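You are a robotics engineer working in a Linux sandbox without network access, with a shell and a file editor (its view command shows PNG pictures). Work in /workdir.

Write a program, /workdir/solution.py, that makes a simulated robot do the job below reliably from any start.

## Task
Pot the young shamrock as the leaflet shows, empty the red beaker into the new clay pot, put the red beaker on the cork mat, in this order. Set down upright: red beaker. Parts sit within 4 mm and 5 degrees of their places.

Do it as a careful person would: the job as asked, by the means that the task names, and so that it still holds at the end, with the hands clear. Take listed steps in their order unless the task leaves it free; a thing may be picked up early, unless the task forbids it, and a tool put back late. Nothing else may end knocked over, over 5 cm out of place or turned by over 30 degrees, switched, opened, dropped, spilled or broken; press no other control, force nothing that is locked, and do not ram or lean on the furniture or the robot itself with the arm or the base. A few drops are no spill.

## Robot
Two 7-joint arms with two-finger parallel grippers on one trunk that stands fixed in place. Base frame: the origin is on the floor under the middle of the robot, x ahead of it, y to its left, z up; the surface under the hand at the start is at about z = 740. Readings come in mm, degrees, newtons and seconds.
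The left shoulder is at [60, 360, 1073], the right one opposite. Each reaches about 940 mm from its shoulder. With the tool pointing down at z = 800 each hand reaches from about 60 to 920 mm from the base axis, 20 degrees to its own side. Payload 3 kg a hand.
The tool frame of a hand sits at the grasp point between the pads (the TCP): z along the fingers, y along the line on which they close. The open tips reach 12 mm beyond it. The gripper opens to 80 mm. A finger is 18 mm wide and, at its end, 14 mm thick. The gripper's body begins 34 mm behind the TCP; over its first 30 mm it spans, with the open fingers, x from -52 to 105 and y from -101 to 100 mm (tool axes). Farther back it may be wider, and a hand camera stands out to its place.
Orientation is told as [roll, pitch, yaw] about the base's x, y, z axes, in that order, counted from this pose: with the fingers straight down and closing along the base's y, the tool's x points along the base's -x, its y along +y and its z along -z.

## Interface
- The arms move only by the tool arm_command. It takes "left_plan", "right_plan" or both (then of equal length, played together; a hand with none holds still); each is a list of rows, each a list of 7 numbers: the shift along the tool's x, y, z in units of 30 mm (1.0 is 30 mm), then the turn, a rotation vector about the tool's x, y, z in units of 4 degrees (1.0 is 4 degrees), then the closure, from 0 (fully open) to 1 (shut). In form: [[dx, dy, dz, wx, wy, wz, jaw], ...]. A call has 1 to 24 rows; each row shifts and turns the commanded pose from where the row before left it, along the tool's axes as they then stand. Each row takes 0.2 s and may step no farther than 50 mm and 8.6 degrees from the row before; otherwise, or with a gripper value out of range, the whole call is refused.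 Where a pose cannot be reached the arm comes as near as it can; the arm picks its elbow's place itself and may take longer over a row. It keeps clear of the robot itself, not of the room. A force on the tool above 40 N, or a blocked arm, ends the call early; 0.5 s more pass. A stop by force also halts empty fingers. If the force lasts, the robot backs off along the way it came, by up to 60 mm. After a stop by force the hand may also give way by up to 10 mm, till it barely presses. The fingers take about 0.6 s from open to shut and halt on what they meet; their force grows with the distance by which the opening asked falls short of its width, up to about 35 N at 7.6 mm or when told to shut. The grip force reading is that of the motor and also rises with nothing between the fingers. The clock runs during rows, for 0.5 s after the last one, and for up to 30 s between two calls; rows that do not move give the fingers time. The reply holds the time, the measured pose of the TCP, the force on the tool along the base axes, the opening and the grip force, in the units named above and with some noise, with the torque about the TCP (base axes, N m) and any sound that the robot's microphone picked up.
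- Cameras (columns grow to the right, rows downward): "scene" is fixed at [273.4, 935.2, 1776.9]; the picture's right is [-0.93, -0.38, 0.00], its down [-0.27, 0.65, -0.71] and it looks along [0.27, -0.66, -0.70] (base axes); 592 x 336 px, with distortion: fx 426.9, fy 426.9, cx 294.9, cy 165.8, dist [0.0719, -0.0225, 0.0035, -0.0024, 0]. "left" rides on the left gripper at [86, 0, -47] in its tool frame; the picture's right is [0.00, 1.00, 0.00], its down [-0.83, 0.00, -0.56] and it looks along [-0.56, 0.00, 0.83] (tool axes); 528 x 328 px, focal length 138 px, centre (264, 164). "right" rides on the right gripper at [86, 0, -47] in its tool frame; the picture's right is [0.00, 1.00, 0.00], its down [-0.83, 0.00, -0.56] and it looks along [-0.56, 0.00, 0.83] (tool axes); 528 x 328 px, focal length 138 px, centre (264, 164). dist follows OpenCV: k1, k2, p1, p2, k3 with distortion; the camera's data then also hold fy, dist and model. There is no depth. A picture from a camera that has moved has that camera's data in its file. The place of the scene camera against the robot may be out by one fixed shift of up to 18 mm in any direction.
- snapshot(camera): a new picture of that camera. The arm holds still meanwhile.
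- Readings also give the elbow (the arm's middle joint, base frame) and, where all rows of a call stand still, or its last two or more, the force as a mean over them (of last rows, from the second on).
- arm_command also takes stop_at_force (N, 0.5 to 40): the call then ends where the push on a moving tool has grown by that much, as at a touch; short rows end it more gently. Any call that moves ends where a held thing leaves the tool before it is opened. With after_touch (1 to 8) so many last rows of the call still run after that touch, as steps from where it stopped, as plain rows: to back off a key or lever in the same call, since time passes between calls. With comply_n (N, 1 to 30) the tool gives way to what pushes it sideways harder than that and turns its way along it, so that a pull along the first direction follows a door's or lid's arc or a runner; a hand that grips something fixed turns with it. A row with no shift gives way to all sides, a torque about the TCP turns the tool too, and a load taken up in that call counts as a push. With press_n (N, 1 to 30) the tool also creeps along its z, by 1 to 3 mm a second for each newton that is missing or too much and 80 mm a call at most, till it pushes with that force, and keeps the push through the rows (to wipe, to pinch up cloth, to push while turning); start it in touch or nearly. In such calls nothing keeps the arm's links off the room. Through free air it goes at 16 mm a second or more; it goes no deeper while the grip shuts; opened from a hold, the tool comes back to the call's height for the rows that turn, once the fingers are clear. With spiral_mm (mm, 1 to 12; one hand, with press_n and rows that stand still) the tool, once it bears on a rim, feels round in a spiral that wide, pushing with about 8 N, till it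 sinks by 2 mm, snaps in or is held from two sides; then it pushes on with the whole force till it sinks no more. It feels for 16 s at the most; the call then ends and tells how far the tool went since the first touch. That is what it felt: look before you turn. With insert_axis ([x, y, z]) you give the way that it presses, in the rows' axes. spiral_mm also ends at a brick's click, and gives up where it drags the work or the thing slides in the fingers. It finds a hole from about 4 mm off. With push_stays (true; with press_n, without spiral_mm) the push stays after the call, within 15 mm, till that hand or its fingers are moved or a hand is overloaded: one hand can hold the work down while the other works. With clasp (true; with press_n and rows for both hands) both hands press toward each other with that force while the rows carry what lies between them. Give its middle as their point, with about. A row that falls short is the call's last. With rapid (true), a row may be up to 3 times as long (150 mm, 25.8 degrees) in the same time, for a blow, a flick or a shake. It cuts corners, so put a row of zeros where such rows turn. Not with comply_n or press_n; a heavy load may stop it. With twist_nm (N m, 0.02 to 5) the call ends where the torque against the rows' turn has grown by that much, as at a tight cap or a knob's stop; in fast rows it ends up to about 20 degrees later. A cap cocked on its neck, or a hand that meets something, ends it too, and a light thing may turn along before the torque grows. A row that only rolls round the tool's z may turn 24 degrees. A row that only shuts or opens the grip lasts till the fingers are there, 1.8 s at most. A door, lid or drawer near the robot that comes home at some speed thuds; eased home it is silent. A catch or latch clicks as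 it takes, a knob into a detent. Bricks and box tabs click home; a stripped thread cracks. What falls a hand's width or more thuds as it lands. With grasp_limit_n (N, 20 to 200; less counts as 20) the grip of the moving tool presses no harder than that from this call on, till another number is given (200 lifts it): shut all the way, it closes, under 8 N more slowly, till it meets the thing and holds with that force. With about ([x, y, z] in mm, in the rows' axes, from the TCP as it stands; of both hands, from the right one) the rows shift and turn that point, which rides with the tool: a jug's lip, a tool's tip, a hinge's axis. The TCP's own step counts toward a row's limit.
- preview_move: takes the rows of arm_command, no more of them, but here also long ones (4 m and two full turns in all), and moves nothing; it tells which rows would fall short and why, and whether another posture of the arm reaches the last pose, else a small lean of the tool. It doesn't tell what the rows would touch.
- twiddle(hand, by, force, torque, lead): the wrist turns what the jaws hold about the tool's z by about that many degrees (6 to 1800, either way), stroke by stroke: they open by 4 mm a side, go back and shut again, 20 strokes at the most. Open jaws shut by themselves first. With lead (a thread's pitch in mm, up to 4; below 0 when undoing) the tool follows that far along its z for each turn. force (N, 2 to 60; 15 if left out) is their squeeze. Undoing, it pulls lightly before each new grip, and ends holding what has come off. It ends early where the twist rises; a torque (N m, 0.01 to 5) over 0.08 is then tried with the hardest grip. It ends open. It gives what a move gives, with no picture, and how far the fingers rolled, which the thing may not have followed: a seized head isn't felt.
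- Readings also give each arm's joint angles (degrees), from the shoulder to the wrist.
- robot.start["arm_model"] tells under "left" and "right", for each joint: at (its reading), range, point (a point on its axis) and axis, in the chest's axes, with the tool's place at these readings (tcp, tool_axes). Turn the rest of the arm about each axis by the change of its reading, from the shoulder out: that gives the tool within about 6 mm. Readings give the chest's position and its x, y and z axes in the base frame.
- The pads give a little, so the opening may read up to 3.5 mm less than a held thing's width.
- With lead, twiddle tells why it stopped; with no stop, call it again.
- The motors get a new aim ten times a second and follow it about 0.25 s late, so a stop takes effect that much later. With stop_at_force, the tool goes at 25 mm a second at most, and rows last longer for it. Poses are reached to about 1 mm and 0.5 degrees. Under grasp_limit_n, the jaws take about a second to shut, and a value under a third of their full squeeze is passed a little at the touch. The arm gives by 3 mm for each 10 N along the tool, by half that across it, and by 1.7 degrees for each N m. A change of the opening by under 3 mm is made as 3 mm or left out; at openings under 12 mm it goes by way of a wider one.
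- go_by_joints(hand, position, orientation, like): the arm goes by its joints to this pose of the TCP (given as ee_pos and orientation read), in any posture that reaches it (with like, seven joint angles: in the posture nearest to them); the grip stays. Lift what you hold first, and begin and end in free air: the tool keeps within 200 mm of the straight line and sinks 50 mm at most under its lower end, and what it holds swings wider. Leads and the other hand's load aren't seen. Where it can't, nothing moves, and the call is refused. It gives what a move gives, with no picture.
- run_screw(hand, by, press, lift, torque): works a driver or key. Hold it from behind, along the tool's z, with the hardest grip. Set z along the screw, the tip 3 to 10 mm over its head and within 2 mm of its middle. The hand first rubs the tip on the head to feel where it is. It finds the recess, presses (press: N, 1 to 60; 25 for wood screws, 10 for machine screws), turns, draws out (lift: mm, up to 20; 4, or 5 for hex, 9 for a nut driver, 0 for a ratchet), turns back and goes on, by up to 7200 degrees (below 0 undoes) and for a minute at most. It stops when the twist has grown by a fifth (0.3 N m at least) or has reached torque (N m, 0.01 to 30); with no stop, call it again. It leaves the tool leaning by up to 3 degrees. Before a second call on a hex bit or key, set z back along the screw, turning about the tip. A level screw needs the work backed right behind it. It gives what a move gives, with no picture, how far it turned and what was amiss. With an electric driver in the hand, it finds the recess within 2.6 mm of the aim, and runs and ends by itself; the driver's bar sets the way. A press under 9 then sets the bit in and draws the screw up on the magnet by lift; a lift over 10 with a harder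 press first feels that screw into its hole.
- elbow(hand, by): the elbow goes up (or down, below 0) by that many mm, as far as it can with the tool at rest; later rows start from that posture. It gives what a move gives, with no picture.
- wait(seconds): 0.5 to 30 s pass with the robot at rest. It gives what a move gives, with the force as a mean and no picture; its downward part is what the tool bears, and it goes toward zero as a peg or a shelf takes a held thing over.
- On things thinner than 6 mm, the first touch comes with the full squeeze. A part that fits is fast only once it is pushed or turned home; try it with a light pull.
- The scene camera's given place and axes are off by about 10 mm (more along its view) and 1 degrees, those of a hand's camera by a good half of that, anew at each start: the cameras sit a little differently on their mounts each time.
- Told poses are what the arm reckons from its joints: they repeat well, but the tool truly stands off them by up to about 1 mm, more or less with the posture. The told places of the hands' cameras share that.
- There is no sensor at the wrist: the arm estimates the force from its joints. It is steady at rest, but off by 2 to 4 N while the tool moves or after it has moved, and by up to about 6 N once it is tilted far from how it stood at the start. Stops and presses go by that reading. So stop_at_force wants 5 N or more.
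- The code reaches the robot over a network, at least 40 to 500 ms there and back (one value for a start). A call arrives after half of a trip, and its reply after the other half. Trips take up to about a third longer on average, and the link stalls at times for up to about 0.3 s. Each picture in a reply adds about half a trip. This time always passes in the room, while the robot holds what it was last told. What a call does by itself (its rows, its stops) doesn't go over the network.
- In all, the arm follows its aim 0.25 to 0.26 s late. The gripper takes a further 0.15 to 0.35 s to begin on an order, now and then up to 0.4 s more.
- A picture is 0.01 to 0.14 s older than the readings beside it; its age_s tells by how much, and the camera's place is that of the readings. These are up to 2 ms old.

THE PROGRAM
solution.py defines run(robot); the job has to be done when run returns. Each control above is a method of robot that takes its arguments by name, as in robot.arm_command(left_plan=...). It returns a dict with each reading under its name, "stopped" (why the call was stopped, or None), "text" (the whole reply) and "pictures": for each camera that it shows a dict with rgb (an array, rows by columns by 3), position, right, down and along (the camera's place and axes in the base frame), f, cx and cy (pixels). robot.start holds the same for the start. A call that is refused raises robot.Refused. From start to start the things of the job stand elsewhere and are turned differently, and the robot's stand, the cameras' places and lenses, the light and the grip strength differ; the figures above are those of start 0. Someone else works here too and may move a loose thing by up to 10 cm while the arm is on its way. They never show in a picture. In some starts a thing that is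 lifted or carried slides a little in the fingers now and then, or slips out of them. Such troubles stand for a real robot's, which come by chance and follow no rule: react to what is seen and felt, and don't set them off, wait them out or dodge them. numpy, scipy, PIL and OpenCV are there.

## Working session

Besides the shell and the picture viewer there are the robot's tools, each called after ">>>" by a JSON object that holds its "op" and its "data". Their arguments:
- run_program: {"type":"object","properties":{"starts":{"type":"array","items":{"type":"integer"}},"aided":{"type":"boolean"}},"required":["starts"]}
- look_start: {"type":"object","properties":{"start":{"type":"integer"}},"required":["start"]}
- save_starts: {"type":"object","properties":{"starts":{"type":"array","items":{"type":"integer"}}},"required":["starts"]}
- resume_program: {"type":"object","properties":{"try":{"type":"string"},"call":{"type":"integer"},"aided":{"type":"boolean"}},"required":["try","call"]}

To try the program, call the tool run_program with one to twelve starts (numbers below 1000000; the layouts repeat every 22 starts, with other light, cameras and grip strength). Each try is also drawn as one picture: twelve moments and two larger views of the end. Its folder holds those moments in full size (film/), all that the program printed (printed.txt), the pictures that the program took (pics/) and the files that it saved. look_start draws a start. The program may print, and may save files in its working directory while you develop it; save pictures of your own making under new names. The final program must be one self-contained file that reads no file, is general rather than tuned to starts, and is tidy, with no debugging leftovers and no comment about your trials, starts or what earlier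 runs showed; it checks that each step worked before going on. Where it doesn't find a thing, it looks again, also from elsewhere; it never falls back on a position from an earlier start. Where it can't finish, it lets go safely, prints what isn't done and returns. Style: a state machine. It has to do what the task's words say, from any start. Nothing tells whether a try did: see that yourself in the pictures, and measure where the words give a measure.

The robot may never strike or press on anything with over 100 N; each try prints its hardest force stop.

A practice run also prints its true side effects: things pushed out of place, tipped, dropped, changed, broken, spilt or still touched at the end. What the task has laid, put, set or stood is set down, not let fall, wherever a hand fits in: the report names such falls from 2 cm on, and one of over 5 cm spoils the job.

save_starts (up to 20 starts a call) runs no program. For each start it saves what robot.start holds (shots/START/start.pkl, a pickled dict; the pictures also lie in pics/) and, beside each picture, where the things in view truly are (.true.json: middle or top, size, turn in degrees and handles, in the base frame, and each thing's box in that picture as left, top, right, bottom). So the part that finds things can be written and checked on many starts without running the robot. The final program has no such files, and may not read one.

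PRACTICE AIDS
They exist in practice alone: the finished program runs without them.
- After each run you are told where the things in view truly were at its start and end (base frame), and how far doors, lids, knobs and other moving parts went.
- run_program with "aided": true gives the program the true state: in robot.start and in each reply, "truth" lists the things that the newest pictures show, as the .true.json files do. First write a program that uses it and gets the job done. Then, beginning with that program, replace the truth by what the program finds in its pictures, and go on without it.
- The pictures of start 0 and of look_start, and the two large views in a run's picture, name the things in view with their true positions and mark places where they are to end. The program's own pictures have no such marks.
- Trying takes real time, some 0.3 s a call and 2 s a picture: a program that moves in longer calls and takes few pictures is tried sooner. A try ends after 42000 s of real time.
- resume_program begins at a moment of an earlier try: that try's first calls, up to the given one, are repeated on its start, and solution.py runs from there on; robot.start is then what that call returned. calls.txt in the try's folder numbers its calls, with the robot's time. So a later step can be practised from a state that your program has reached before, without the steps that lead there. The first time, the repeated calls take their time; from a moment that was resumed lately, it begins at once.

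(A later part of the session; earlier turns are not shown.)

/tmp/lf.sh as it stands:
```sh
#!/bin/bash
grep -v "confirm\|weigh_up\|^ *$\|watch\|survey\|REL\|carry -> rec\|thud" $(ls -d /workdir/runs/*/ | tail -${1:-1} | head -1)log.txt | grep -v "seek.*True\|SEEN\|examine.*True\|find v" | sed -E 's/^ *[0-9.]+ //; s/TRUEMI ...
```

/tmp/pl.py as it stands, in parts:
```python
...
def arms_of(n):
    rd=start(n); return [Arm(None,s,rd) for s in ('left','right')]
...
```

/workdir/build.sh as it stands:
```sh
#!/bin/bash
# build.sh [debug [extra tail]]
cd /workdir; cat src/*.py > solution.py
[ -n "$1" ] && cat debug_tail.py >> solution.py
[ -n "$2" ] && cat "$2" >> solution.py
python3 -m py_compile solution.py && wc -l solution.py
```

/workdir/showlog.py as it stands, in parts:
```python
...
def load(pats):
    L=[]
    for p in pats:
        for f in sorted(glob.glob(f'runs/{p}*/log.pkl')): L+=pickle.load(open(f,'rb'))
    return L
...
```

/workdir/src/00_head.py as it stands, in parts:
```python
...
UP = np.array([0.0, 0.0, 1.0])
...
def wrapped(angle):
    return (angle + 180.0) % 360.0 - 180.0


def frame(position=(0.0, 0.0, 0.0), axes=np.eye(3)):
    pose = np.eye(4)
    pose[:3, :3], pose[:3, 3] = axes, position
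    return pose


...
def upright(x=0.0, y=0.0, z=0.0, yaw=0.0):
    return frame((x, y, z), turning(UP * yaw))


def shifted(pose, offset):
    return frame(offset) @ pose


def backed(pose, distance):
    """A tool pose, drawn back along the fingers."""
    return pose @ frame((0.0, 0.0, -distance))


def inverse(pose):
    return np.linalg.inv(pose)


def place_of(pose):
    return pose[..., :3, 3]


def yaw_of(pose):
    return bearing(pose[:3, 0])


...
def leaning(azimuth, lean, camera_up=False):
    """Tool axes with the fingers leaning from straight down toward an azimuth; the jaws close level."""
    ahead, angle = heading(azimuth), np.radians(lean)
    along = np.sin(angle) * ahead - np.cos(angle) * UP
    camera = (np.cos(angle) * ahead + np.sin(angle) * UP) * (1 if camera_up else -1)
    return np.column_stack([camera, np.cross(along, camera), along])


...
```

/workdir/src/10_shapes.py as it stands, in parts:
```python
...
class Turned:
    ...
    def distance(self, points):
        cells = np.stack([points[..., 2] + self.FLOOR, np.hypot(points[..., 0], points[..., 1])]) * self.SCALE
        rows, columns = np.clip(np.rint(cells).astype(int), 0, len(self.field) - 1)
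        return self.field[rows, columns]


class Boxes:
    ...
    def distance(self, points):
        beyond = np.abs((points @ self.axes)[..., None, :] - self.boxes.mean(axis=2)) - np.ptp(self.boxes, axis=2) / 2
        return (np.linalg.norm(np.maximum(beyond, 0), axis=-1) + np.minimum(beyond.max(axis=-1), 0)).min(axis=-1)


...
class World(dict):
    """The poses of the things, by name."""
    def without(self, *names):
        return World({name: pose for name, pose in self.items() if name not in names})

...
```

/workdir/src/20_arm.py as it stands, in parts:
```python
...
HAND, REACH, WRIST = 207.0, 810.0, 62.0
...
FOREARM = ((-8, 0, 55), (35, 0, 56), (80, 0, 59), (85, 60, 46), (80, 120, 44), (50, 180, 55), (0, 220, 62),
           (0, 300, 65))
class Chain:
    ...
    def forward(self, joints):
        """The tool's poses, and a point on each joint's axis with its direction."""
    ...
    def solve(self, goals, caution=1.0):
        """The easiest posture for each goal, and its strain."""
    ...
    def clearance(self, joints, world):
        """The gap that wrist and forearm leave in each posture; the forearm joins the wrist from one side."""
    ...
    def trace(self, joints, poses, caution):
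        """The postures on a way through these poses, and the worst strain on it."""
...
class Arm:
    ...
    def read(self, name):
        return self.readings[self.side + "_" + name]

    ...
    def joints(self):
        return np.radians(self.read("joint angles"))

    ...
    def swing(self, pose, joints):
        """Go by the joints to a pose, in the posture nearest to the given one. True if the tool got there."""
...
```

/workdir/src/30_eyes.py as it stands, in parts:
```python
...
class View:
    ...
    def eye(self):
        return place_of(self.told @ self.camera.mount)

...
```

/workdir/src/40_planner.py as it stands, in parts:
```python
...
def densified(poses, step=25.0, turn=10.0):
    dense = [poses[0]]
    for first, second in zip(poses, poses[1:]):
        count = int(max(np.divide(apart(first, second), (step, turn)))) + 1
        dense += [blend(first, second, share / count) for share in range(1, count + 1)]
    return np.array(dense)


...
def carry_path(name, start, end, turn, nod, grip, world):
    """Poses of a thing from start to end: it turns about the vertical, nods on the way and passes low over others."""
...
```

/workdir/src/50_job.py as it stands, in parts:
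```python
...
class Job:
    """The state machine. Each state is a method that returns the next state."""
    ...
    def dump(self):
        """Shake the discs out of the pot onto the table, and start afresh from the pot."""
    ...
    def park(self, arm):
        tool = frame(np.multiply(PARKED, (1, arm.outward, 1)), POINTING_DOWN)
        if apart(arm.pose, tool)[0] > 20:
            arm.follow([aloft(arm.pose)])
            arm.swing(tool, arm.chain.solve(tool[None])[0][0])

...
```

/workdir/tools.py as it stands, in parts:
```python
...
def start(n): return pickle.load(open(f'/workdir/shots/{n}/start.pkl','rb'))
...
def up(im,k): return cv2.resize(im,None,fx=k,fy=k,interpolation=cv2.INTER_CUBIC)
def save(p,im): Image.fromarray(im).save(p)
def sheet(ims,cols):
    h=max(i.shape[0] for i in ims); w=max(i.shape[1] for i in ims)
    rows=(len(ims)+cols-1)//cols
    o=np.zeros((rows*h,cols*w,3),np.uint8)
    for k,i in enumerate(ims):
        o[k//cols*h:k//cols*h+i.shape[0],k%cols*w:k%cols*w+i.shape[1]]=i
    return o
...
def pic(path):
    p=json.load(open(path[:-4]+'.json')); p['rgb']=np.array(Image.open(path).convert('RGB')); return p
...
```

```bash
/tmp/lf.sh
```

```text
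#0 choose == S: S right grip0 cost3  
#15 grasp open 35.0 -> carry
#18 SLIP f0.39 from z857 went 36 [781.0, -269.0, 763.0] (89.6,152.0) z740 tilt0
#27 choose == S: S right grip0 cost3  
#42 grasp open 35.0 -> carry
#45 SLIP f0.89 from z859 went 26 [814.0, -121.0, 808.0] (10.2,22.8) z769 tilt62
#50    MOVED coir disc [817.0, -95.0, 777.0] [ 2. 10.  0.] yaw 1.0 tilt 0 snapshot
#61 inspect v18 INSPECT S True s0.92/3483 e(-3.1,4.2,-1.6 y-170 t49/62) 
#61 choose == S: S right grip104 cost7 ASIDE [ 760. -320.  740.] 
#73    MOVED pot [816.0, -96.0, 795.0] [-6. -4.  0.] yaw -5.0 tilt 0
#75    MOVED drainage disc [817.0, -94.0, 765.0] [-7. -3.  0.] yaw -5.0 tilt 0 snapshot
#75 grasp open 42.5 -> carry
#80    MOVED S [807.0, -302.0, 774.0] [ 13.   8. -10.] yaw 5.0 tilt 3
#84 set_down -> check goal z740 (61.8,188.0) z740 tilt0 
#89    MOVED coir disc [819.0, -85.0, 777.0] [-5.  2.  0.] yaw -9.0 tilt 0 snapshot
#89 choose == S: S right grip0 cost3  
#104 grasp open 34.5 -> carry
#107 SLIP f0.83 from z860 went 20 [810.0, -124.0, 806.0] (14.9,24.3) z764 tilt53
#116 examine v34 S False 0.00 e(-6.3,47.1,0.3 y-178 t0/53) 
#128 inspect v37 INSPECT S True s0.91/3142 e(-4.7,-1.3,-1.4 y-169 t50/53) 
#128 choose == S: S right grip102 cost6 ASIDE [ 760. -320.  740.] 
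#140    MOVED pot [810.0, -101.0, 795.0] [ 3. -4.  0.] yaw -5.0 tilt 0
#140    MOVED coir disc [815.0, -83.0, 778.0] [ 4. -5. -1.] yaw -5.0 tilt 0
#141    MOVED pot [813.0, -105.0, 795.0] [-2.  3.  0.] yaw 4.0 tilt 0
#141    MOVED coir disc [819.0, -88.0, 777.0] [-3.  3.  0.] yaw 4.0 tilt 0
#142 grasp open 43.0 -> carry
#147    MOVED S [822.0, -301.0, 776.0] [-10.   8.  -8.] yaw 11.0 tilt 16
#148    MOVED S [812.0, -293.0, 768.0] [-5.  0. -4.] yaw -4.0 tilt 1
#151 set_down -> check goal z740 (73.1,184.1) z740 tilt0 
#156 choose == S: S right grip0 cost3  
#171 grasp open 33.0 -> carry
#174 SLIP f0.48 from z860 went 94 [732.0, -249.0, 768.0] (129.4,117.1) z726 tilt78
#187 inspect v55 INSPECT S True s0.90/1634 e(-2.4,-2.9,-5.6 y-20 t74/78) 
#187 choose == S: S right grip107 cost8 ASIDE [ 760. -320.  740.] 
#198    STOP the held thing left the tool; the commanded pose is now the
#198 grasp open 29.2 -> recover
#199    MOVED S [749.0, -239.0, 768.0] [ 6. -7.  0.] yaw -7.0 tilt 78
#200    MOVED S [755.0, -246.0, 768.0] [0. 3. 0.] yaw 3.0 tilt 76
#213 inspect v64 INSPECT S True s0.91/1827 e(3.1,1.7,-5.3 y-14 t77/76) 
#213 choose == S: S right grip107 cost8 ASIDE [ 760. -320.  740.] 
#222    MOVED S [755.0, -243.0, 768.0] [ 6.  3. -1.] yaw -9.0 tilt 80
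#227 grasp open 41.5 -> carry
#237 set_down -> check goal z740 (117.5,196.3) z740 tilt0 
#239 choose == S: S right grip4 cost9  
#252 grasp open 38.0 -> carry
#255 SLIP f0.65 from z860 went 148 [679.0, -225.0, 770.0] (171.7,77.2) z731 tilt64
#268 inspect v81 INSPECT S True s0.85/1927 e(1.6,-2.8,-5.6 y-8 t61/64) 
#268 choose == S: S left grip103 cost4 ASIDE [ 760. -320.  740.] 
#279    MOVED S [679.0, -225.0, 770.0] [11. -1. -1.] yaw -6.0 tilt 74
#284 grasp open 33.0 -> carry
#285    STOP the held thing left the tool; the commanded pose is now the
#286    MOVED S [710.0, 95.0, 772.0] [24. -2. -4.] yaw -19.0 tilt 76
#296 examine v90 S False 0.00 e(55.1,21.9,-5.0 y-140 t0/76) 
#305 inspect v93 INSPECT S True s0.93/1840 e(4.7,0.7,-5.4 y-15 t76/76) 
#305 choose == S: S left grip107 cost9 ASIDE [700. 120. 740.] 
#322 grasp open 47.0 -> carry
#323    MOVED beaker [557.0, -79.0, 810.0] [  9. -37.   0.] yaw -4.0 tilt 0
#326    STOP the force on the tool changed by as much as was asked; the c
#328    MOVED S [707.0, 169.0, 765.0] [-12.  -2.  -2.] yaw -2.0 tilt 0
#329    MOVED beaker [566.0, -116.0, 810.0] [ -2. -25.   4.] yaw 2.0 tilt 19
#331 set_down -> check goal z740 (29.3,-287.3) z740 tilt0 
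#332    MOVED beaker [565.0, -141.0, 814.0] [ 0. 34. -4.] yaw 0.0 tilt 0
#333 choose == S: S left grip1 cost5  
#345 grasp open 29.5 -> carry
#348 SLIP f0.61 from z861 went 129 [689.0, 76.0, 767.0] (64.2,-204.2) z728 tilt80
#361 inspect v111 INSPECT S True s0.94/1572 e(-0.9,2.2,-4.3 y7 t79/80) 
#361 choose == S: S right grip100 cost6 ASIDE [700. 120. 740.] (12s cpu)
#368 approach -> recover 
#382 inspect v117 INSPECT S True s0.89/1572 e(-1.4,1.1,-4.2 y5 t79/80) 
#392 inspect v122 INSPECT beaker True s0.95/323 e(-0.1,-0.6,-0.1) 
#392 choose == S: S right grip100 cost6 ASIDE [700. 120. 740.] (15s cpu)
#401    MOVED S [689.0, 76.0, 767.0] [3. 1. 0.] yaw 2.0 tilt 81
#406 grasp open 56.0 -> carry
#406 carry -> divert 
#406 carry -> divert 
#406 carry -> divert 
#406 carry -> divert 
#406 carry -> divert 
#406 carry -> divert 
#406 carry -> divert 
#406 divert -> recover 
#407    STOP the force on the tool changed by as much as was asked; the 
#409    MOVED S [708.0, 80.0, 773.0] [-5.  3. -6.] yaw -1.0 tilt 81
#425 inspect v133 INSPECT S True s0.83/1632 e(0.7,-3.4,-4.6 y0 t84/81) 
#425 choose == S: S right grip100 cost3 ASIDE [700.  60. 763.] (38s cpu)
#434    MOVED S [703.0, 83.0, 767.0] [ 6. -1.  0.] yaw -1.0 tilt 81
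#439 grasp open 58.5 -> carry
#445    MOVED S [672.0, 96.0, 775.0] [-10.   3.  -7.] yaw 2.0 tilt 79
#448 set_down -> check goal z763 (82.3,-234.7) z729 tilt79 
#450 examine v141 S False 0.00 e(-10.5,-1.8,19.0 y-133 t0/79) 
#463 inspect v146 INSPECT S True s0.88/1584 e(-0.4,4.2,-4.2 y7 t82/79) 
#463 choose == S: S right grip100 cost3 ASIDE [680.  60. 763.] (62s cpu)
#472    MOVED S [662.0, 99.0, 767.0] [5. 3. 0.] yaw 1.0 tilt 81
#477 grasp open 60.0 -> carry
#483    MOVED S [651.0, 94.0, 775.0] [-8.  3. -6.] yaw 1.0 tilt 76
#486 set_down -> check goal z763 (102.8,-239.6) z728 tilt80 
#488 examine v154 S False 0.00 e(-2.9,-3.2,19.0 y-131 t0/80) 
#499 inspect v159 INSPECT S True s0.90/1584 e(-0.1,1.6,-3.3 y5 t83/80) 
#499 choose == S: S right grip100 cost6 ASIDE [660. 120. 740.] (14s cpu)
#506    MOVED S [641.0, 97.0, 767.0] [ 3. -1.  0.] yaw 0.0 tilt 81
#511 grasp open 59.0 -> carry
#523 set_down -> check goal z740 (155.8,-217.7) z740 tilt0 
#530 END todo [] [] sauc (-1.4,1.4) z746 tilt0 pot (6.8,3.9) z752 tilt0 drai (5.9,1.0) z759 tilt0 coir (-3.4,-10.6) z771
```

```bash
cd /workdir && awk '{split($2,a,"#"); if ($1 ~ /^[0-9]/ && a[2]>=283 && a[2]<=333) print}' runs/168*/log.txt | cut -c1-210 | grep -v "confirm.*True"; python3 show.py 168_ 87: 88: 94: 97: 98: 99: 100: 101: 102: cols=3
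```

```text
918.4 #284 weigh_up v87 True o33.0 priore(-10.8,0.2,-11.7 y4 t61/73) s0.00/0 e(-23.4,2.2,-28.6 y5 t61/73) 
918.4 #284 grasp open 33.0 -> carry intool [-23.4   2.6   2.4] 
924.5 #285    STOP arm_command stopped in row 24 (left hand): the held thing left the tool; the commanded pose is now the
924.5 #285 carry -> recover 
925.8 #286    MOVED shamrock [710.0, 95.0, 772.0] [24. -2. -4.] yaw -19.0 tilt 76 arm_command tcp [-69.   6. 100.] -> [-69.   6. 100.]
940.0 #294 find v89 shamrock True 0.32 s0.32/63 e(26.8,10.8,-5.0 y53 t0/76) 
944.5 #296 watch v90 doubted {'shamrock'} 
944.5 #296 examine v90 shamrock False 0.00 e(55.1,21.9,-5.0 y-140 t0/76) 
957.3 #305 inspect v93 INSPECT shamrock True s0.93/1840 e(4.7,0.7,-5.4 y-15 t76/76) 
957.3 #305 seek v93 shamrock True e(4.7,0.7,-5.4 y-15 t76/76) 
957.3 #305 choose == shamrock: shamrock left grip107 cost9 ASIDE [700. 120. 740.] (7s cpu)
991.7 #322 weigh_up v99 True o47.0 priore(0.9,6.4,-10.1 y-17 t76/72) s0.08/37 e(14.4,12.0,-29.4 y-17 t76/72) 
991.7 #322 grasp open 47.0 -> carry intool [-17.6   6.2  -4.2] 
998.6 #323    MOVED beaker [557.0, -79.0, 810.0] [  9. -37.   0.] yaw -4.0 tilt 0 arm_command tcp [232. 193.  10.] -> [143. 239.  61.]
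998.6 #324 weigh_up v100 True o46.8 priore(-5.4,10.1,1.6 y-39 t0/5) s0.08/37 e(33.4,-76.0,-30.4 y-107 t76/5) 
1002.8 #326    STOP arm_command stopped in row 8 (left hand): the force on the tool changed by as much as was asked; the c
1005.0 #328    MOVED shamrock [707.0, 169.0, 765.0] [-12.  -2.  -2.] yaw -2.0 tilt 0 arm_command tcp [-6. -9. 78.] -> [-6. -9. 78.]
1007.2 #329    MOVED beaker [566.0, -116.0, 810.0] [ -2. -25.   4.] yaw 2.0 tilt 19 arm_command tcp [135. 276.  32.] -> [130. 233.  44.]
1012.5 #331 REL sham g15 o46.8 t5 -10.2 8.2 2.0 > -14.5 -3.4 0.0
1012.5 #331 set_down -> check goal z740 TRUEMISS (29.3,-287.3) z740 tilt0 
1015.0 #332    MOVED beaker [565.0, -141.0, 814.0] [ 0. 34. -4.] yaw 0.0 tilt 0 arm_command tcp [131. 258.  40.] -> [144. 268.  85.]
1015.0 #333 examine v101 shamrock True 0.75 e(-1.5,0.4,0.0 y-1) 
1015.0 #333 choose == shamrock: shamrock left grip1 cost5  (0s cpu)
```

View /workdir/tmp/a.png

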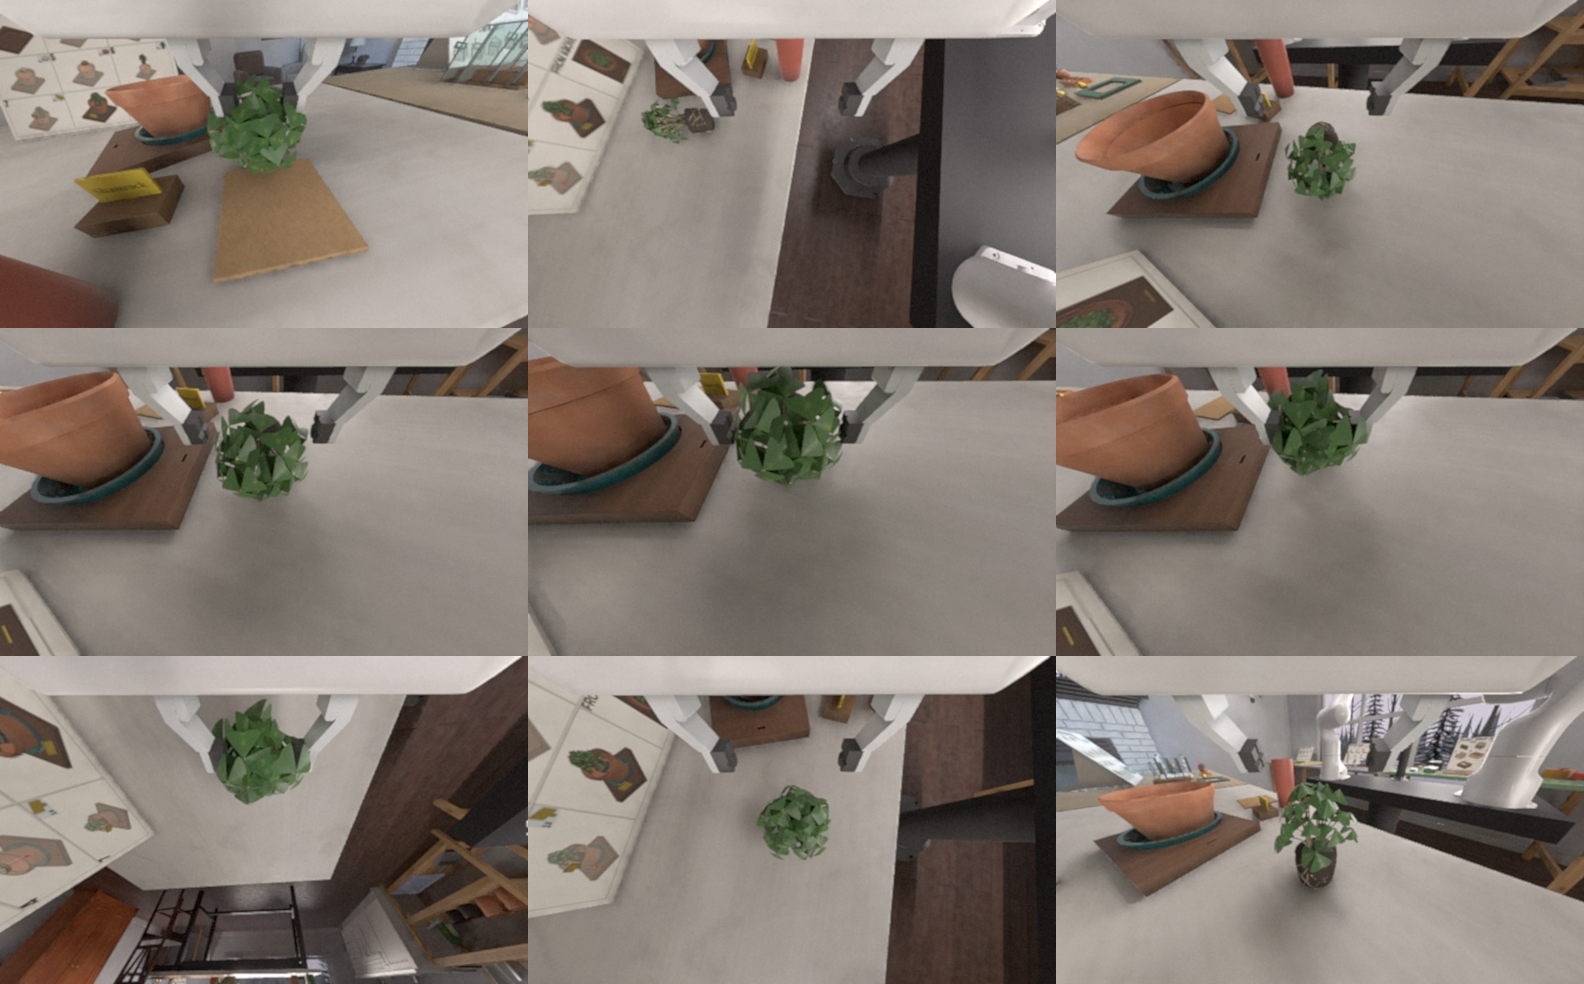

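```bash
cd /workdir && sed -n 1,94p src/20_arm.py; cat > /tmp/r168.py <<'E'
exec(open('/tmp/pl.py').read())
import pickle
d=pickle.load(open('/workdir/runs/168_start1044/v100.pkl','rb'))
arms=arms_of(0); W=World(d['world']); a=arms[0]
print(np.round(np.degrees(d['joints'])),np.round(d['tool'],2),place_of(W['beaker']),a.chain.clearance(d['joints'][None],World(beaker=W['beaker'])))
E
python3 /tmp/r168.py
```

```text
# -------------------------------------------------------------------------------------------------------- arms

# How far the wrist lies behind the TCP, how far it gets from the shoulder, and how much room it needs below.
HAND, REACH, WRIST = 207.0, 810.0, 62.0

# Balls that fill the forearm: their offsets from the wrist, sideways and toward the elbow, and their radii.
FOREARM = ((-8, 0, 55), (35, 0, 56), (80, 0, 59), (85, 60, 46), (80, 120, 44), (50, 180, 55), (0, 220, 62),
           (0, 300, 65))


class Chain:
    """The kinematics of one arm, for many postures at once."""

    def __init__(self, model, chest, chest_axes):
        axes, origin = np.array(chest_axes, float).T, np.array(chest, float)
        self.at = np.radians(model["at"])
        self.low, self.high = np.radians(model["range"]).T
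        self.points = np.array(model["point"]) @ axes.T + origin
        self.axes = unit(np.array(model["axis"]) @ axes.T)
        self.tool = frame(axes @ model["tcp"] + origin, axes @ np.array(model["tool_axes"]).T)
        self.cross = np.array([np.cross(np.eye(3), axis) for axis in self.axes])
        self.shoulder = self.points[0]

    def forward(self, joints):
        """The tool's poses, and a point on each joint's axis with its direction."""
        count = len(joints)
        turned, moved = np.tile(np.eye(3), (count, 1, 1)), np.zeros((count, 3))
        points, axes = np.empty((count, 7, 3)), np.empty((count, 7, 3))
        for j, cross in enumerate(self.cross):
            points[:, j], axes[:, j] = turned @ self.points[j] + moved, turned @ self.axes[j]
            angle = (joints[:, j] - self.at[j])[:, None, None]
            turned = turned @ (np.eye(3) + np.sin(angle) * cross + (1 - np.cos(angle)) * (cross @ cross))
            moved = points[:, j] - turned @ self.points[j]
        poses = np.tile(np.eye(4), (count, 1, 1))
        poses[:, :3, :3], poses[:, :3, 3] = turned, moved
        return poses @ self.tool, points, axes

    def converge(self, joints, goals, rounds):
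        """Postures near the given ones that reach the goals with the elbow up, and whether they do."""
        joints = joints.copy()
        for left in range(rounds, -1, -1):
            poses, points, axes = self.forward(joints)
            twist = Rotation.from_matrix(goals[..., :3, :3] @ np.swapaxes(poses[:, :3, :3], 1, 2)).as_rotvec()
            error = np.hstack([(place_of(goals) - place_of(poses)) / 300, twist])
            size = np.linalg.norm(error, axis=1)
            if not left:
                return joints, size < 0.004
            error *= np.minimum(1.0, 0.4 / np.maximum(size, 1e-9))[:, None]
            effect = np.concatenate([np.cross(axes, place_of(poses)[:, None] - points) / 300, axes], axis=2)
            drift = np.zeros_like(joints)
            drift[:, 2] = -0.2 * joints[:, 2] * (left > 2)
            error -= np.einsum("nj,njk->nk", drift, effect)
            normal = np.swapaxes(effect, 1, 2) @ effect + 1e-3 * np.eye(6)
            joints += drift + (effect @ np.linalg.solve(normal, error[..., None]))[..., 0]
            joints[:, :6] = np.clip(joints[:, :6], self.low[:6], self.high[:6])

    def strain(self, joints, caution):
        """How awkward postures are; infinite next to a joint's stop, a stretched elbow or a straight wrist."""
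        room = np.degrees(np.minimum(joints - self.low, self.high - joints))
        room[:, 3] = np.minimum(room[:, 3], np.degrees(joints[:, 3]) - 32)
        room[:, 5] = np.minimum(room[:, 5], np.degrees(joints[:, 5]) - 8)
        return np.where(room.min(axis=1) > 7 * caution, ((14 / np.maximum(room, 1.0)) ** 2).sum(axis=1), np.inf)

    def solve(self, goals, caution=1.0):
        """The easiest posture for each goal, and its strain."""
        wrists = np.radians([0.0, 100.0, -100.0])
        goals = np.repeat(goals, len(wrists), axis=0)
        reach = place_of(backed(goals, HAND)) - self.shoulder
        seeds = np.tile(np.radians([0.0, 20.0, 0.0, 95.0, 0.0, 85.0, 0.0]), (len(goals), 1))
        seeds[:, 0] = np.arctan2(reach[:, 1], reach[:, 0]) * self.axes[0, 2]
        seeds[:, 4] = np.resize(wrists, len(goals))
        poses, _, axes = self.forward(seeds)
        roll = np.swapaxes(poses[:, :3, :3], 1, 2) @ goals[:, :3, :3]
        sense = np.sum(axes[:, 6] * poses[:, :3, 2], axis=1)
        seeds[:, 6] = sense * np.arctan2(roll[:, 1, 0] - roll[:, 0, 1], roll[:, 0, 0] + roll[:, 1, 1])
        joints, reached = self.converge(seeds, goals, 24)
        joints[:, 6] = (joints[:, 6] - self.low[6]) % (2 * np.pi) + self.low[6]
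        strain = np.where(reached, self.strain(joints, caution), np.inf).reshape(-1, len(wrists))
        best = strain.argmin(axis=1)
        each = np.arange(len(best))
        return joints.reshape(-1, len(wrists), 7)[each, best], strain[each, best]

    def clearance(self, joints, world):
        """The gap that wrist and forearm leave in each posture; the forearm joins the wrist from one side."""
        poses, points, axes = self.forward(joints)
        elbow, wrist, aside = points[:, 3], points[:, 5], axes[:, 5]
        back = axes[:, 4] * np.sign(np.sum(axes[:, 4] * (elbow - wrist), axis=1, keepdims=True))
        balls = [(place_of(backed(poses, depth)), radius) for depth, radius in ((150, 48), (HAND, 56), (245, 50))]
        balls += [(wrist + out * aside + up * back, radius) for out, up, radius in FOREARM]
        centres, radii = zip(*balls, (elbow, 65))
        return (world.distance(np.stack(centres, axis=1), 90.0) - radii).min(axis=1)

    def trace(self, joints, poses, caution):
        """The postures on a way through these poses, and the worst strain on it."""
[ 63.  74. -49.  68. -19.  86. -61.] [[ 3.000e-02  9.900e-01  1.000e-01  7.000e+02]
 [ 2.600e-01 -1.000e-01  9.600e-01  1.596e+02]
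 [ 9.700e-01 -0.000e+00 -2.600e-01  8.707e+02]
 [ 0.000e+00  0.000e+00  0.000e+00  1.000e+00]] [555.79550994 -79.46209621 740.        ] [18.81734467]
```

```bash
cd /workdir && cat >> /tmp/r168.py <<'E'
d0=pickle.load(open('/workdir/runs/168_start1044/v099.pkl','rb')); K='shamrock'
print(np.round(np.degrees(d0['joints'])),np.round(place_of(d0['tool'])))
st=d0['load'][K]; grip=inverse(st)@d0['tool']; en=shifted(d['load'][K],-UP*0); en=shifted(en,UP*(740-en[2,3]))
turn=wrapped(yaw_of(en)-yaw_of(st)); print('turn',turn)
B=World(beaker=W['beaker'])
for t in (turn,turn-360*np.sign(turn)):
    path=carry_path(K,st,en,t,0,grip,W.without(K)); T=densified(np.concatenate([[st],path,[en]])@grip)
    P,s=a.chain.trace(d0['joints'],T,.3)
    if P is None: print('none'); continue
    print(s,np.round(a.chain.clearance(P,B)).astype(int).tolist()); print(np.round(np.degrees(P[[0,len(P)//3,2*len(P)//3,-4,-1]])))
pp,pts,ax=a.chain.forward(d['joints'][None]); print(np.round(pts[0]))
E
python3 /tmp/r168.py | tail -22; grep -n "^ *32[2-9]\|^ *33[01]" runs/168*/calls.txt | cut -c1-200 | head
```

```text
[ 63.  74. -49.  68. -19.  86. -61.] [[ 3.000e-02  9.900e-01  1.000e-01  7.000e+02]
 [ 2.600e-01 -1.000e-01  9.600e-01  1.596e+02]
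 [ 9.700e-01 -0.000e+00 -2.600e-01  8.707e+02]
 [ 0.000e+00  0.000e+00  0.000e+00  1.000e+00]] [555.79550994 -79.46209621 740.        ] [18.81734467]
[  16.   57.    2.   68.    4.   53. -144.] [789. 114. 820.]
turn 68.04964974935405
0.5501205298768214 [25, 25, 25, 25, 25, 25, 25, 25, 25, 25, 25, 25, 25, 25, 25, 25, 25, 25]
[[  17.   57.    2.   68.    5.   53. -145.]
 [  31.   38.  -14.  100.  -26.   30.  -94.]
 [  33.   44.   -4.   90.  -59.   73.  -47.]
 [  35.   54.   -3.   76.  -58.   92.  -45.]
 [  35.   66.   -1.   62.  -60.  101.  -45.]]
none
[[  60.  360. 1073.]
 [  60.  360. 1073.]
 [ 199.   90. 1160.]
 [ 261.  105. 1109.]
 [ 604.  -20.  965.]
 [ 604.  -20.  965.]
 [ 690.   64.  896.]]
322:322 652.9 s arm_command
323:323 653.1 s snapshot
324:324 654.9 s arm_command
325:325 655.1 s snapshot
326:326 656.9 s arm_command
327:327 657.1 s snapshot
328:328 659.1 s arm_command
329:329 659.4 s snapshot
330:330 661.4 s arm_command
331:331 661.6 s snapshot
```

```bash
cd /workdir && cat >> /tmp/r168.py <<'E'
print('----')
path=carry_path(K,st,en,turn,0,grip,W.without(K)); T=densified(np.concatenate([[st],path])@grip,8,3)
c=a.chain
def tr(j,T,w,k):
    out=[]; j=j.copy()
    for g in T:
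        for it in range(4):
            p,pt,ax=c.forward(j[None]); e=np.hstack([(g[:3,3]-p[0,:3,3])/300,Rotation.from_matrix(g[:3,:3]@p[0,:3,:3].T).as_rotvec()])
            J=np.concatenate([np.cross(ax[0],p[0,:3,3]-pt[0])/300,ax[0]],axis=1).T; Wi=np.diag(1/np.array(w,float)); dr=np.zeros(7); dr[2]=-k*j[2]*(it==0)
            j=j+dr+Wi@J.T@np.linalg.solve(J@Wi@J.T+1e-6*np.eye(6),e-J@dr)
        out.append(j)
    return np.array(out)
for w,k in (([1]*7,0),([1]*7,.05),([1,1,1,1,3,3,1],0),([1,1,1,1,10,1,1],0),([3,3,3,3,1,1,1],0)):
    P=tr(d0['joints'],T,w,k); print(w,k,np.round(np.degrees(P[-1])),np.round(c.clearance(P,B).min()))
print(np.round(np.degrees(c.low)),np.round(np.degrees(c.high)))
E
python3 /tmp/r168.py | sed -n '/----/,$p'
cat > /tmp/j3.py <<'E'
import glob,pickle,numpy as np
for r in sorted(glob.glob('/workdir/runs/156_*/'))+glob.glob('/workdir/runs/16[28]_*/'):
    J=[(int(f[-7:-4]),np.degrees(pickle.load(open(f,'rb'))['joints'])) for f in sorted(glob.glob(r+'v*.pkl'))]
    a=np.array([abs(j[2]) for _,j in J]); print(r[-14:],len(J),'pct',np.round(np.percentile(a,[50,90,100])),[(i,int(j[2]),int(j[4])) for i,j in J if abs(j[2])>30][:8])
E
python3 /tmp/j3.py
```

```text
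----
[1, 1, 1, 1, 1, 1, 1] 0 [ 62.  73. -48.  69. -20.  86. -61.] 19.0
[1, 1, 1, 1, 1, 1, 1] 0.05 [ 55.  68. -35.  68. -33.  89. -55.] 21.0
[1, 1, 1, 1, 3, 3, 1] 0 [ 68.  81. -60.  69.  -7.  84. -67.] 17.0
[1, 1, 1, 1, 10, 1, 1] 0 [ 70.  84. -65.  69.  -1.  84. -70.] 16.0
[3, 3, 3, 3, 1, 1, 1] 0 [ 43.  63. -15.  66. -49.  96. -49.] 24.0
[-164.  -99. -164.    6. -164.  -33. -209.] [164.  99. 164. 174. 164. 179. 119.]
156_start1028/ 118 pct [ 6. 23. 29.] []
156_start1044/ 122 pct [14. 51. 55.] [(61, 40, -116), (62, 40, -117), (63, 38, -119), (64, 37, -121), (65, 35, -121), (66, 33, -122), (67, 33, -124), (68, 32, -125)]
156_start1049/ 128 pct [14. 43. 46.] [(41, -31, 33), (93, 37, -120), (94, 40, -129), (95, 40, -132), (96, 42, -135), (97, 43, -124), (98, 43, -115), (99, 43, -125)]
156_start1050/ 142 pct [ 9. 25. 33.] [(97, 32, -118), (98, 31, -119), (99, 30, -119)]
156_start1051/ 103 pct [22. 48. 51.] [(42, 37, -106), (43, 36, -106), (44, 34, -107), (45, 34, -109), (46, 32, -109), (47, 32, -111), (48, 31, -112), (50, 30, -112)]
/156_start382/ 116 pct [ 8. 22. 42.] [(11, 30, -35), (37, 31, -42), (42, -39, 23), (43, -41, 42)]
162_start1051/ 104 pct [10. 25. 40.] [(33, -40, 3), (34, -40, 3), (35, -39, 3), (36, -39, 4), (37, -38, 4), (38, -38, 3)]
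168_start1044/ 167 pct [ 5. 22. 49.] [(88, 37, -28), (89, 33, -11), (90, 36, -45), (91, 30, -45), (92, 32, -52), (100, -49, -19), (101, -38, 6), (107, -30, 20)]
```

```bash
cd /workdir && cat >> /tmp/r168.py <<'E'
print('====')
def balls(j):
    poses,points,axes=c.forward(j[None]); elbow,wrist,aside=points[:,3],points[:,5],axes[:,5]
    back=axes[:,4]*np.sign(np.sum(axes[:,4]*(elbow-wrist),axis=1,keepdims=True))
    b=[(place_of(backed(poses,dp)),r) for dp,r in ((150,48),(HAND,56),(245,50))]+[(wrist+o*aside+u*back,r) for o,u,r in FOREARM]
    return [(np.round(p[0]).astype(int).tolist(),r,int(B.distance(p,200,table=False)[0]-r)) for p,r in b],np.round(aside,2)
print(*balls(d['joints']))
t2=shifted(d['tool'],-UP*29); P=tr(d['joints'],densified([d['tool'],t2,backed(t2,45)],8),[1]*7,0); B=World(beaker=upright(566,-116,740)); print(*balls(P[-1]))
E
python3 /tmp/r168.py | sed -n '/====/,$p'; ls runs/168*/film | head -20; sed -n '515,518p' runs/168*/calls.txt
```

```text
====
[([685, 16, 909], 48, 86), ([680, -39, 924], 56, 54), ([676, -76, 934], 50, 55), ([600, -22, 958], 55, 18), ([622, -14, 994], 56, 31), ([644, -6, 1032], 59, 45), ([595, 3, 1066], 46, 39), ([540, 11, 1090], 44, 42), ([473, 14, 1093], 55, 57), ([414, 11, 1070], 62, 88), ([345, 22, 1109], 65, 135)] [[0.5  0.18 0.85]]
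[([681, -28, 892], 48, 67), ([675, -83, 906], 56, 32), ([671, -119, 916], 50, 34), ([595, -65, 940], 55, 11), ([617, -58, 977], 56, 20), ([639, -50, 1015], 59, 32), ([590, -33, 1046], 46, 37), ([537, -17, 1068], 44, 50), ([471, -6, 1070], 55, 75), ([411, -4, 1045], 62, 110), ([343, 18, 1080], 65, 135)] [[0.5  0.18 0.85]]
00_426s.png
01_474s.png
02_526s.png
03_586s.png
04_653s.png
05_724s.png
06_845s.png
07_944s.png
08_1054s.png
09_1173s.png
10_1325s.png
11_1451s.png
515 991.9 s snapshot
516 998.6 s arm_command
517 998.8 s snapshot
518 1000.2 s arm_command
```

```bash
cd /workdir && cat > /tmp/ba.py <<'E'
exec(open('/tmp/pl.py').read())
ims=[]
for n in (0,3,7):
    rd=start(n); pic=rd['pictures']['scene']; k=3; im=up(pic['rgb'],k).copy()
    R=np.array([pic['right'],pic['down'],pic['along']]); 
    for a in arms_of(n):
        c=a.chain; poses,points,axes=c.forward(a.joints[None]); elbow,wrist,aside=points[:,3],points[:,5],axes[:,5]
        back=axes[:,4]*np.sign(np.sum(axes[:,4]*(elbow-wrist),axis=1,keepdims=True)); print(a.side,np.round(aside,2))
        for p,r in [(place_of(backed(poses,dp)),r) for dp,r in ((150,48),(HAND,56),(245,50))]+[(wrist+o*aside+u*back,r) for o,u,r in FOREARM]:
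            q=R@(p[0]-pic['position']); u=(q[:2]/q[2]*pic['f']+(pic['cx'],pic['cy']))*k; cv2.circle(im,tuple(u.astype(int).tolist()),int(r/q[2]*pic['f']*k),(255,0,0) if a.side=='left' else (0,200,0),1)
    ims.append(im[:750,450:1500])
save('/workdir/tmp/a.png',sheet(ims[:2],2))
E
python3 /tmp/ba.py
```

```text
left [[0.38 0.92 0.  ]]
right [[-0.2   0.98  0.  ]]
left [[ 0.3   0.95 -0.  ]]
right [[-0.27  0.96 -0.  ]]
left [[0.29 0.96 0.  ]]
right [[-0.02  1.   -0.  ]]
```

View /workdir/tmp/a.png

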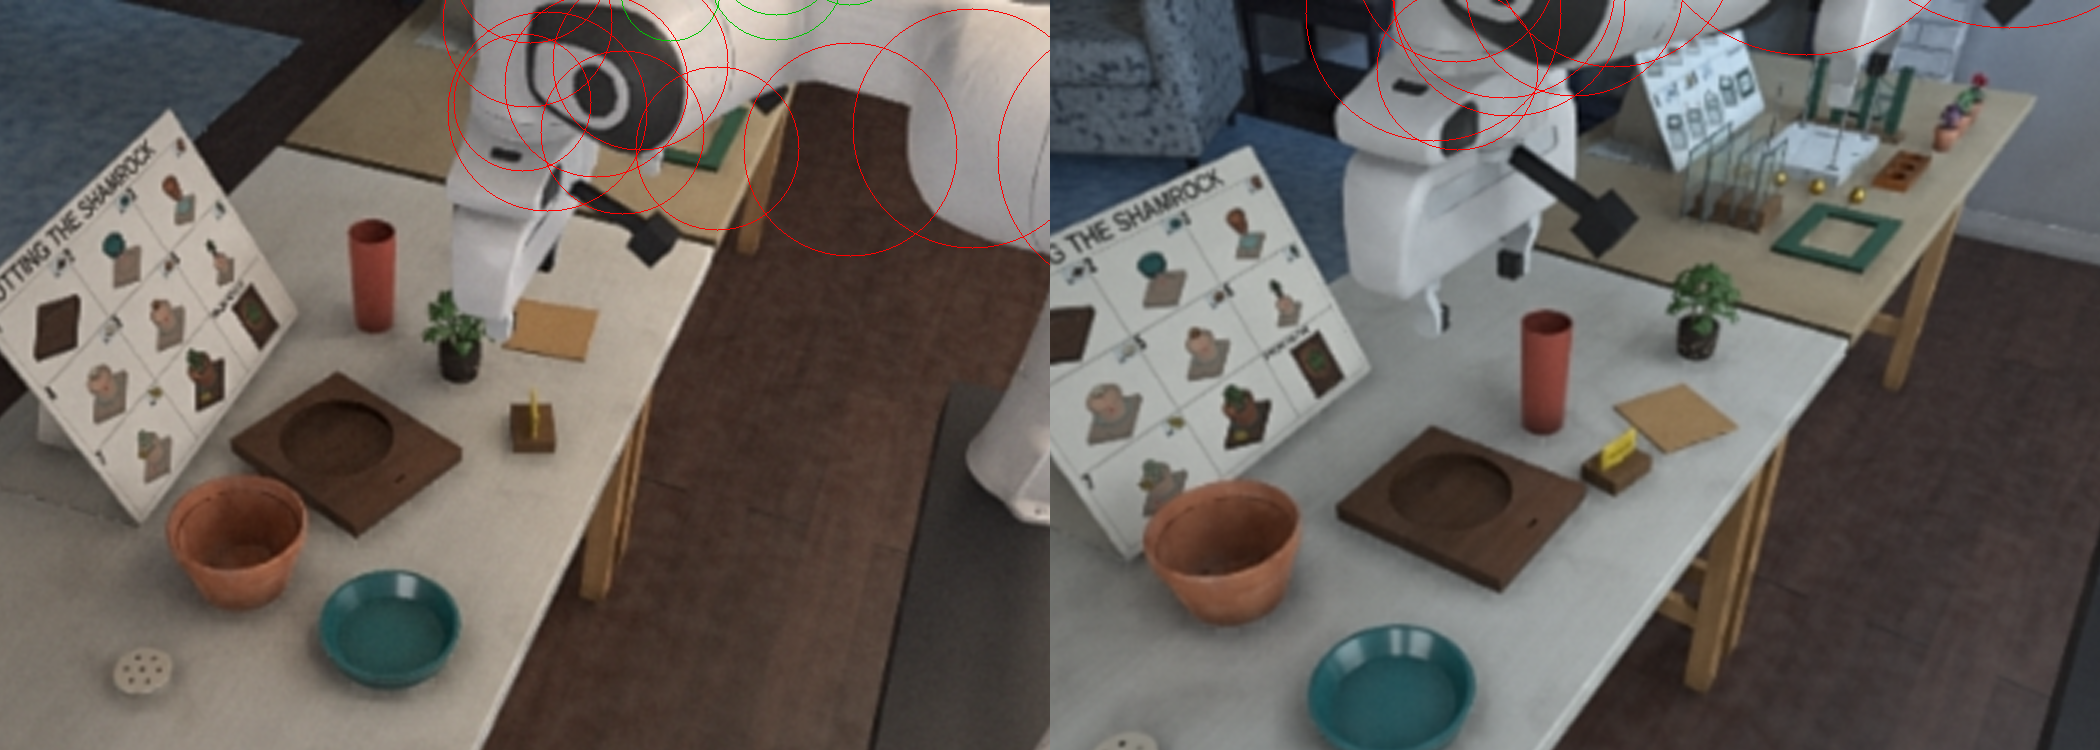

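```bash
cd /workdir && cat > /tmp/x_arm.py <<'E'
def run(robot):
    job=Job(robot); out=[]
    for arm in job.arms:
        for az,lean,up in ((0,0,False),(90,70,True),(-90,70,True)):
            y=0 if not lean else 200*np.sign(az)
            tool=frame((640,y,1010 if not lean else 1080),leaning(az,lean,up)); j,s=arm.chain.solve(tool[None])
            if not np.isfinite(s[0]): print('no',arm.side,az); continue
            ok=arm.swing(tool,j[0]); print(arm.side,az,ok,np.round(np.degrees(arm.joints)))
            out.append((arm.side,arm.joints,robot.snapshot(camera='scene')['pictures']['scene']))
        job.park(arm)
    _pk.dump(out,open('arms.pkl','wb'))
E
./build.sh debug /tmp/x_arm.py
```

```text
2034 solution.py
```

>>> {"op": "run_program", "data": {"starts": [0], "aided": true}}

```text
start 0: the program ran to its end; ended at 28 s after 16 calls; force stops 0; side effects: none; picture: runs/169_start0/film.png
truly, at the start (base frame, mm): wooden pot stand middle [799.0, -62.0, 750.0], turned -110.0 degrees; yellow name label middle [611.0, -185.0, 769.0], turned -66.0 degrees; glazed saucer middle [638.0, 170.0, 753.0], turned -9.0 degrees; new clay pot middle [815.0, 155.0, 783.0], turned -90.0 degrees; drainage disc middle [842.0, 308.0, 746.0], turned -101.0 degrees; coir disc middle [613.0, 445.0, 747.0], turned 102.0 degrees; young shamrock middle [736.0, -259.0, 763.0], turned -36.0 degrees; red beaker middle [878.0, -312.0, 810.0], turned -62.0 degrees; cork mat top [658.0, -388.0, 745.0], turned 8.0 degrees; fourth young leaf tuft middle [711.0, -267.0, 836.0], turned to 0.0 degrees (shut -45.0, open 60.0); third young leaf tuft middle [720.0, -239.0, 838.0], turned to 0.0 degrees (shut -45.0, open 60.0); fifth young leaf tuft middle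 [735.0, -287.0, 834.0], turned to 0.0 degrees (shut -45.0, open 60.0); second young leaf tuft middle [752.0, -237.0, 834.0], turned to 0.0 degrees (shut -45.0, open 60.0); first young leaf tuft middle [764.0, -270.0, 830.0], turned to 0.0 degrees (shut -45.0, open 60.0); little label block middle [611.0, -185.0, 750.0], turned -66.0 degrees; cork mat middle [658.0, -388.0, 743.0], turned 8.0 degrees
truly, at the end (base frame, mm): wooden pot stand middle [799.0, -62.0, 750.0], turned -110.0 degrees; yellow name label middle [611.0, -185.0, 769.0], turned -66.0 degrees; glazed saucer middle [638.0, 170.0, 753.0], turned -9.0 degrees; new clay pot middle [815.0, 155.0, 783.0], turned -90.0 degrees; drainage disc middle [842.0, 308.0, 746.0], turned -101.0 degrees; coir disc middle [613.0, 445.0, 747.0], turned 102.0 degrees; young shamrock middle [736.0, -259.0, 763.0], turned -36.0 degrees; red beaker middle [878.0, -312.0, 810.0], turned -62.0 degrees; cork mat top [658.0, -388.0, 745.0], turned 8.0 degrees
truly, parts that move: fourth young leaf tuft turns from -45 (shut) to 60 (open) degrees: 0 at the start, 0 to 0 on the way, 0 at the end; third young leaf tuft turns from -45 (shut) to 60 (open) degrees: 0 at the start, 0 to 0 on the way, 0 at the end; fifth young leaf tuft turns from -45 (shut) to 60 (open) degrees: 0 at the start, 0 to 0 on the way, 0 at the end; second young leaf tuft turns from -45 (shut) to 60 (open) degrees: 0 at the start, 0 to 0 on the way, 0 at the end; first young leaf tuft turns from -45 (shut) to 60 (open) degrees: 0 at the start, 0 to 0 on the way, 0 at the end
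left 0 True [31. 27.  1. 91. -0. 63. 32.]
left 90 True [ 34.  30.  -1.  87. -55. 107. -52.]
left -90 True [36. 34.  2. 84. 86. 48. 70.]
right 0 True [31. 26.  1. 91. -0. 63. 32.]
right 90 True [36. 34.  2. 84. 86. 48. 70.]
right -90 True [ 35.  31.  -2.  86. -55. 108. -52.]
```

```bash
cd /workdir && cat > /tmp/ba2.py <<'E'
exec(open('/tmp/pl.py').read())
ims=[]; A={a.side:a for a in arms_of(0)}
for side,j,pic in pickle.load(open(glob.glob('/workdir/runs/169_*/arms.pkl')[0],'rb')):
    k=2; im=up(pic['rgb'],k).copy(); R=np.array([pic['right'],pic['down'],pic['along']]); c=A[side].chain
    poses,points,axes=c.forward(j[None]); elbow,wrist,aside=points[:,3],points[:,5],axes[:,5]
    back=axes[:,4]*np.sign(np.sum(axes[:,4]*(elbow-wrist),axis=1,keepdims=True))
    for sg,col in ((1,(255,0,0)),(-1,(0,200,0))):
        for p,r in [(wrist+sg*o*aside+u*back,r) for o,u,r in FOREARM]:
            q=R@(p[0]-pic['position']); u=(q[:2]/q[2]*pic['f']+(pic['cx'],pic['cy']))*k; cv2.circle(im,tuple(u.astype(int).tolist()),int(r/q[2]*pic['f']*k),col,1)
    cv2.putText(im,side,(400,440),0,1,(255,255,0),2); ims.append(np.ascontiguousarray(im[:460,380:1100]))
save('/workdir/tmp/a.png',sheet(ims,3))
E
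python3 /tmp/ba2.py
```

```text
(no output)
```

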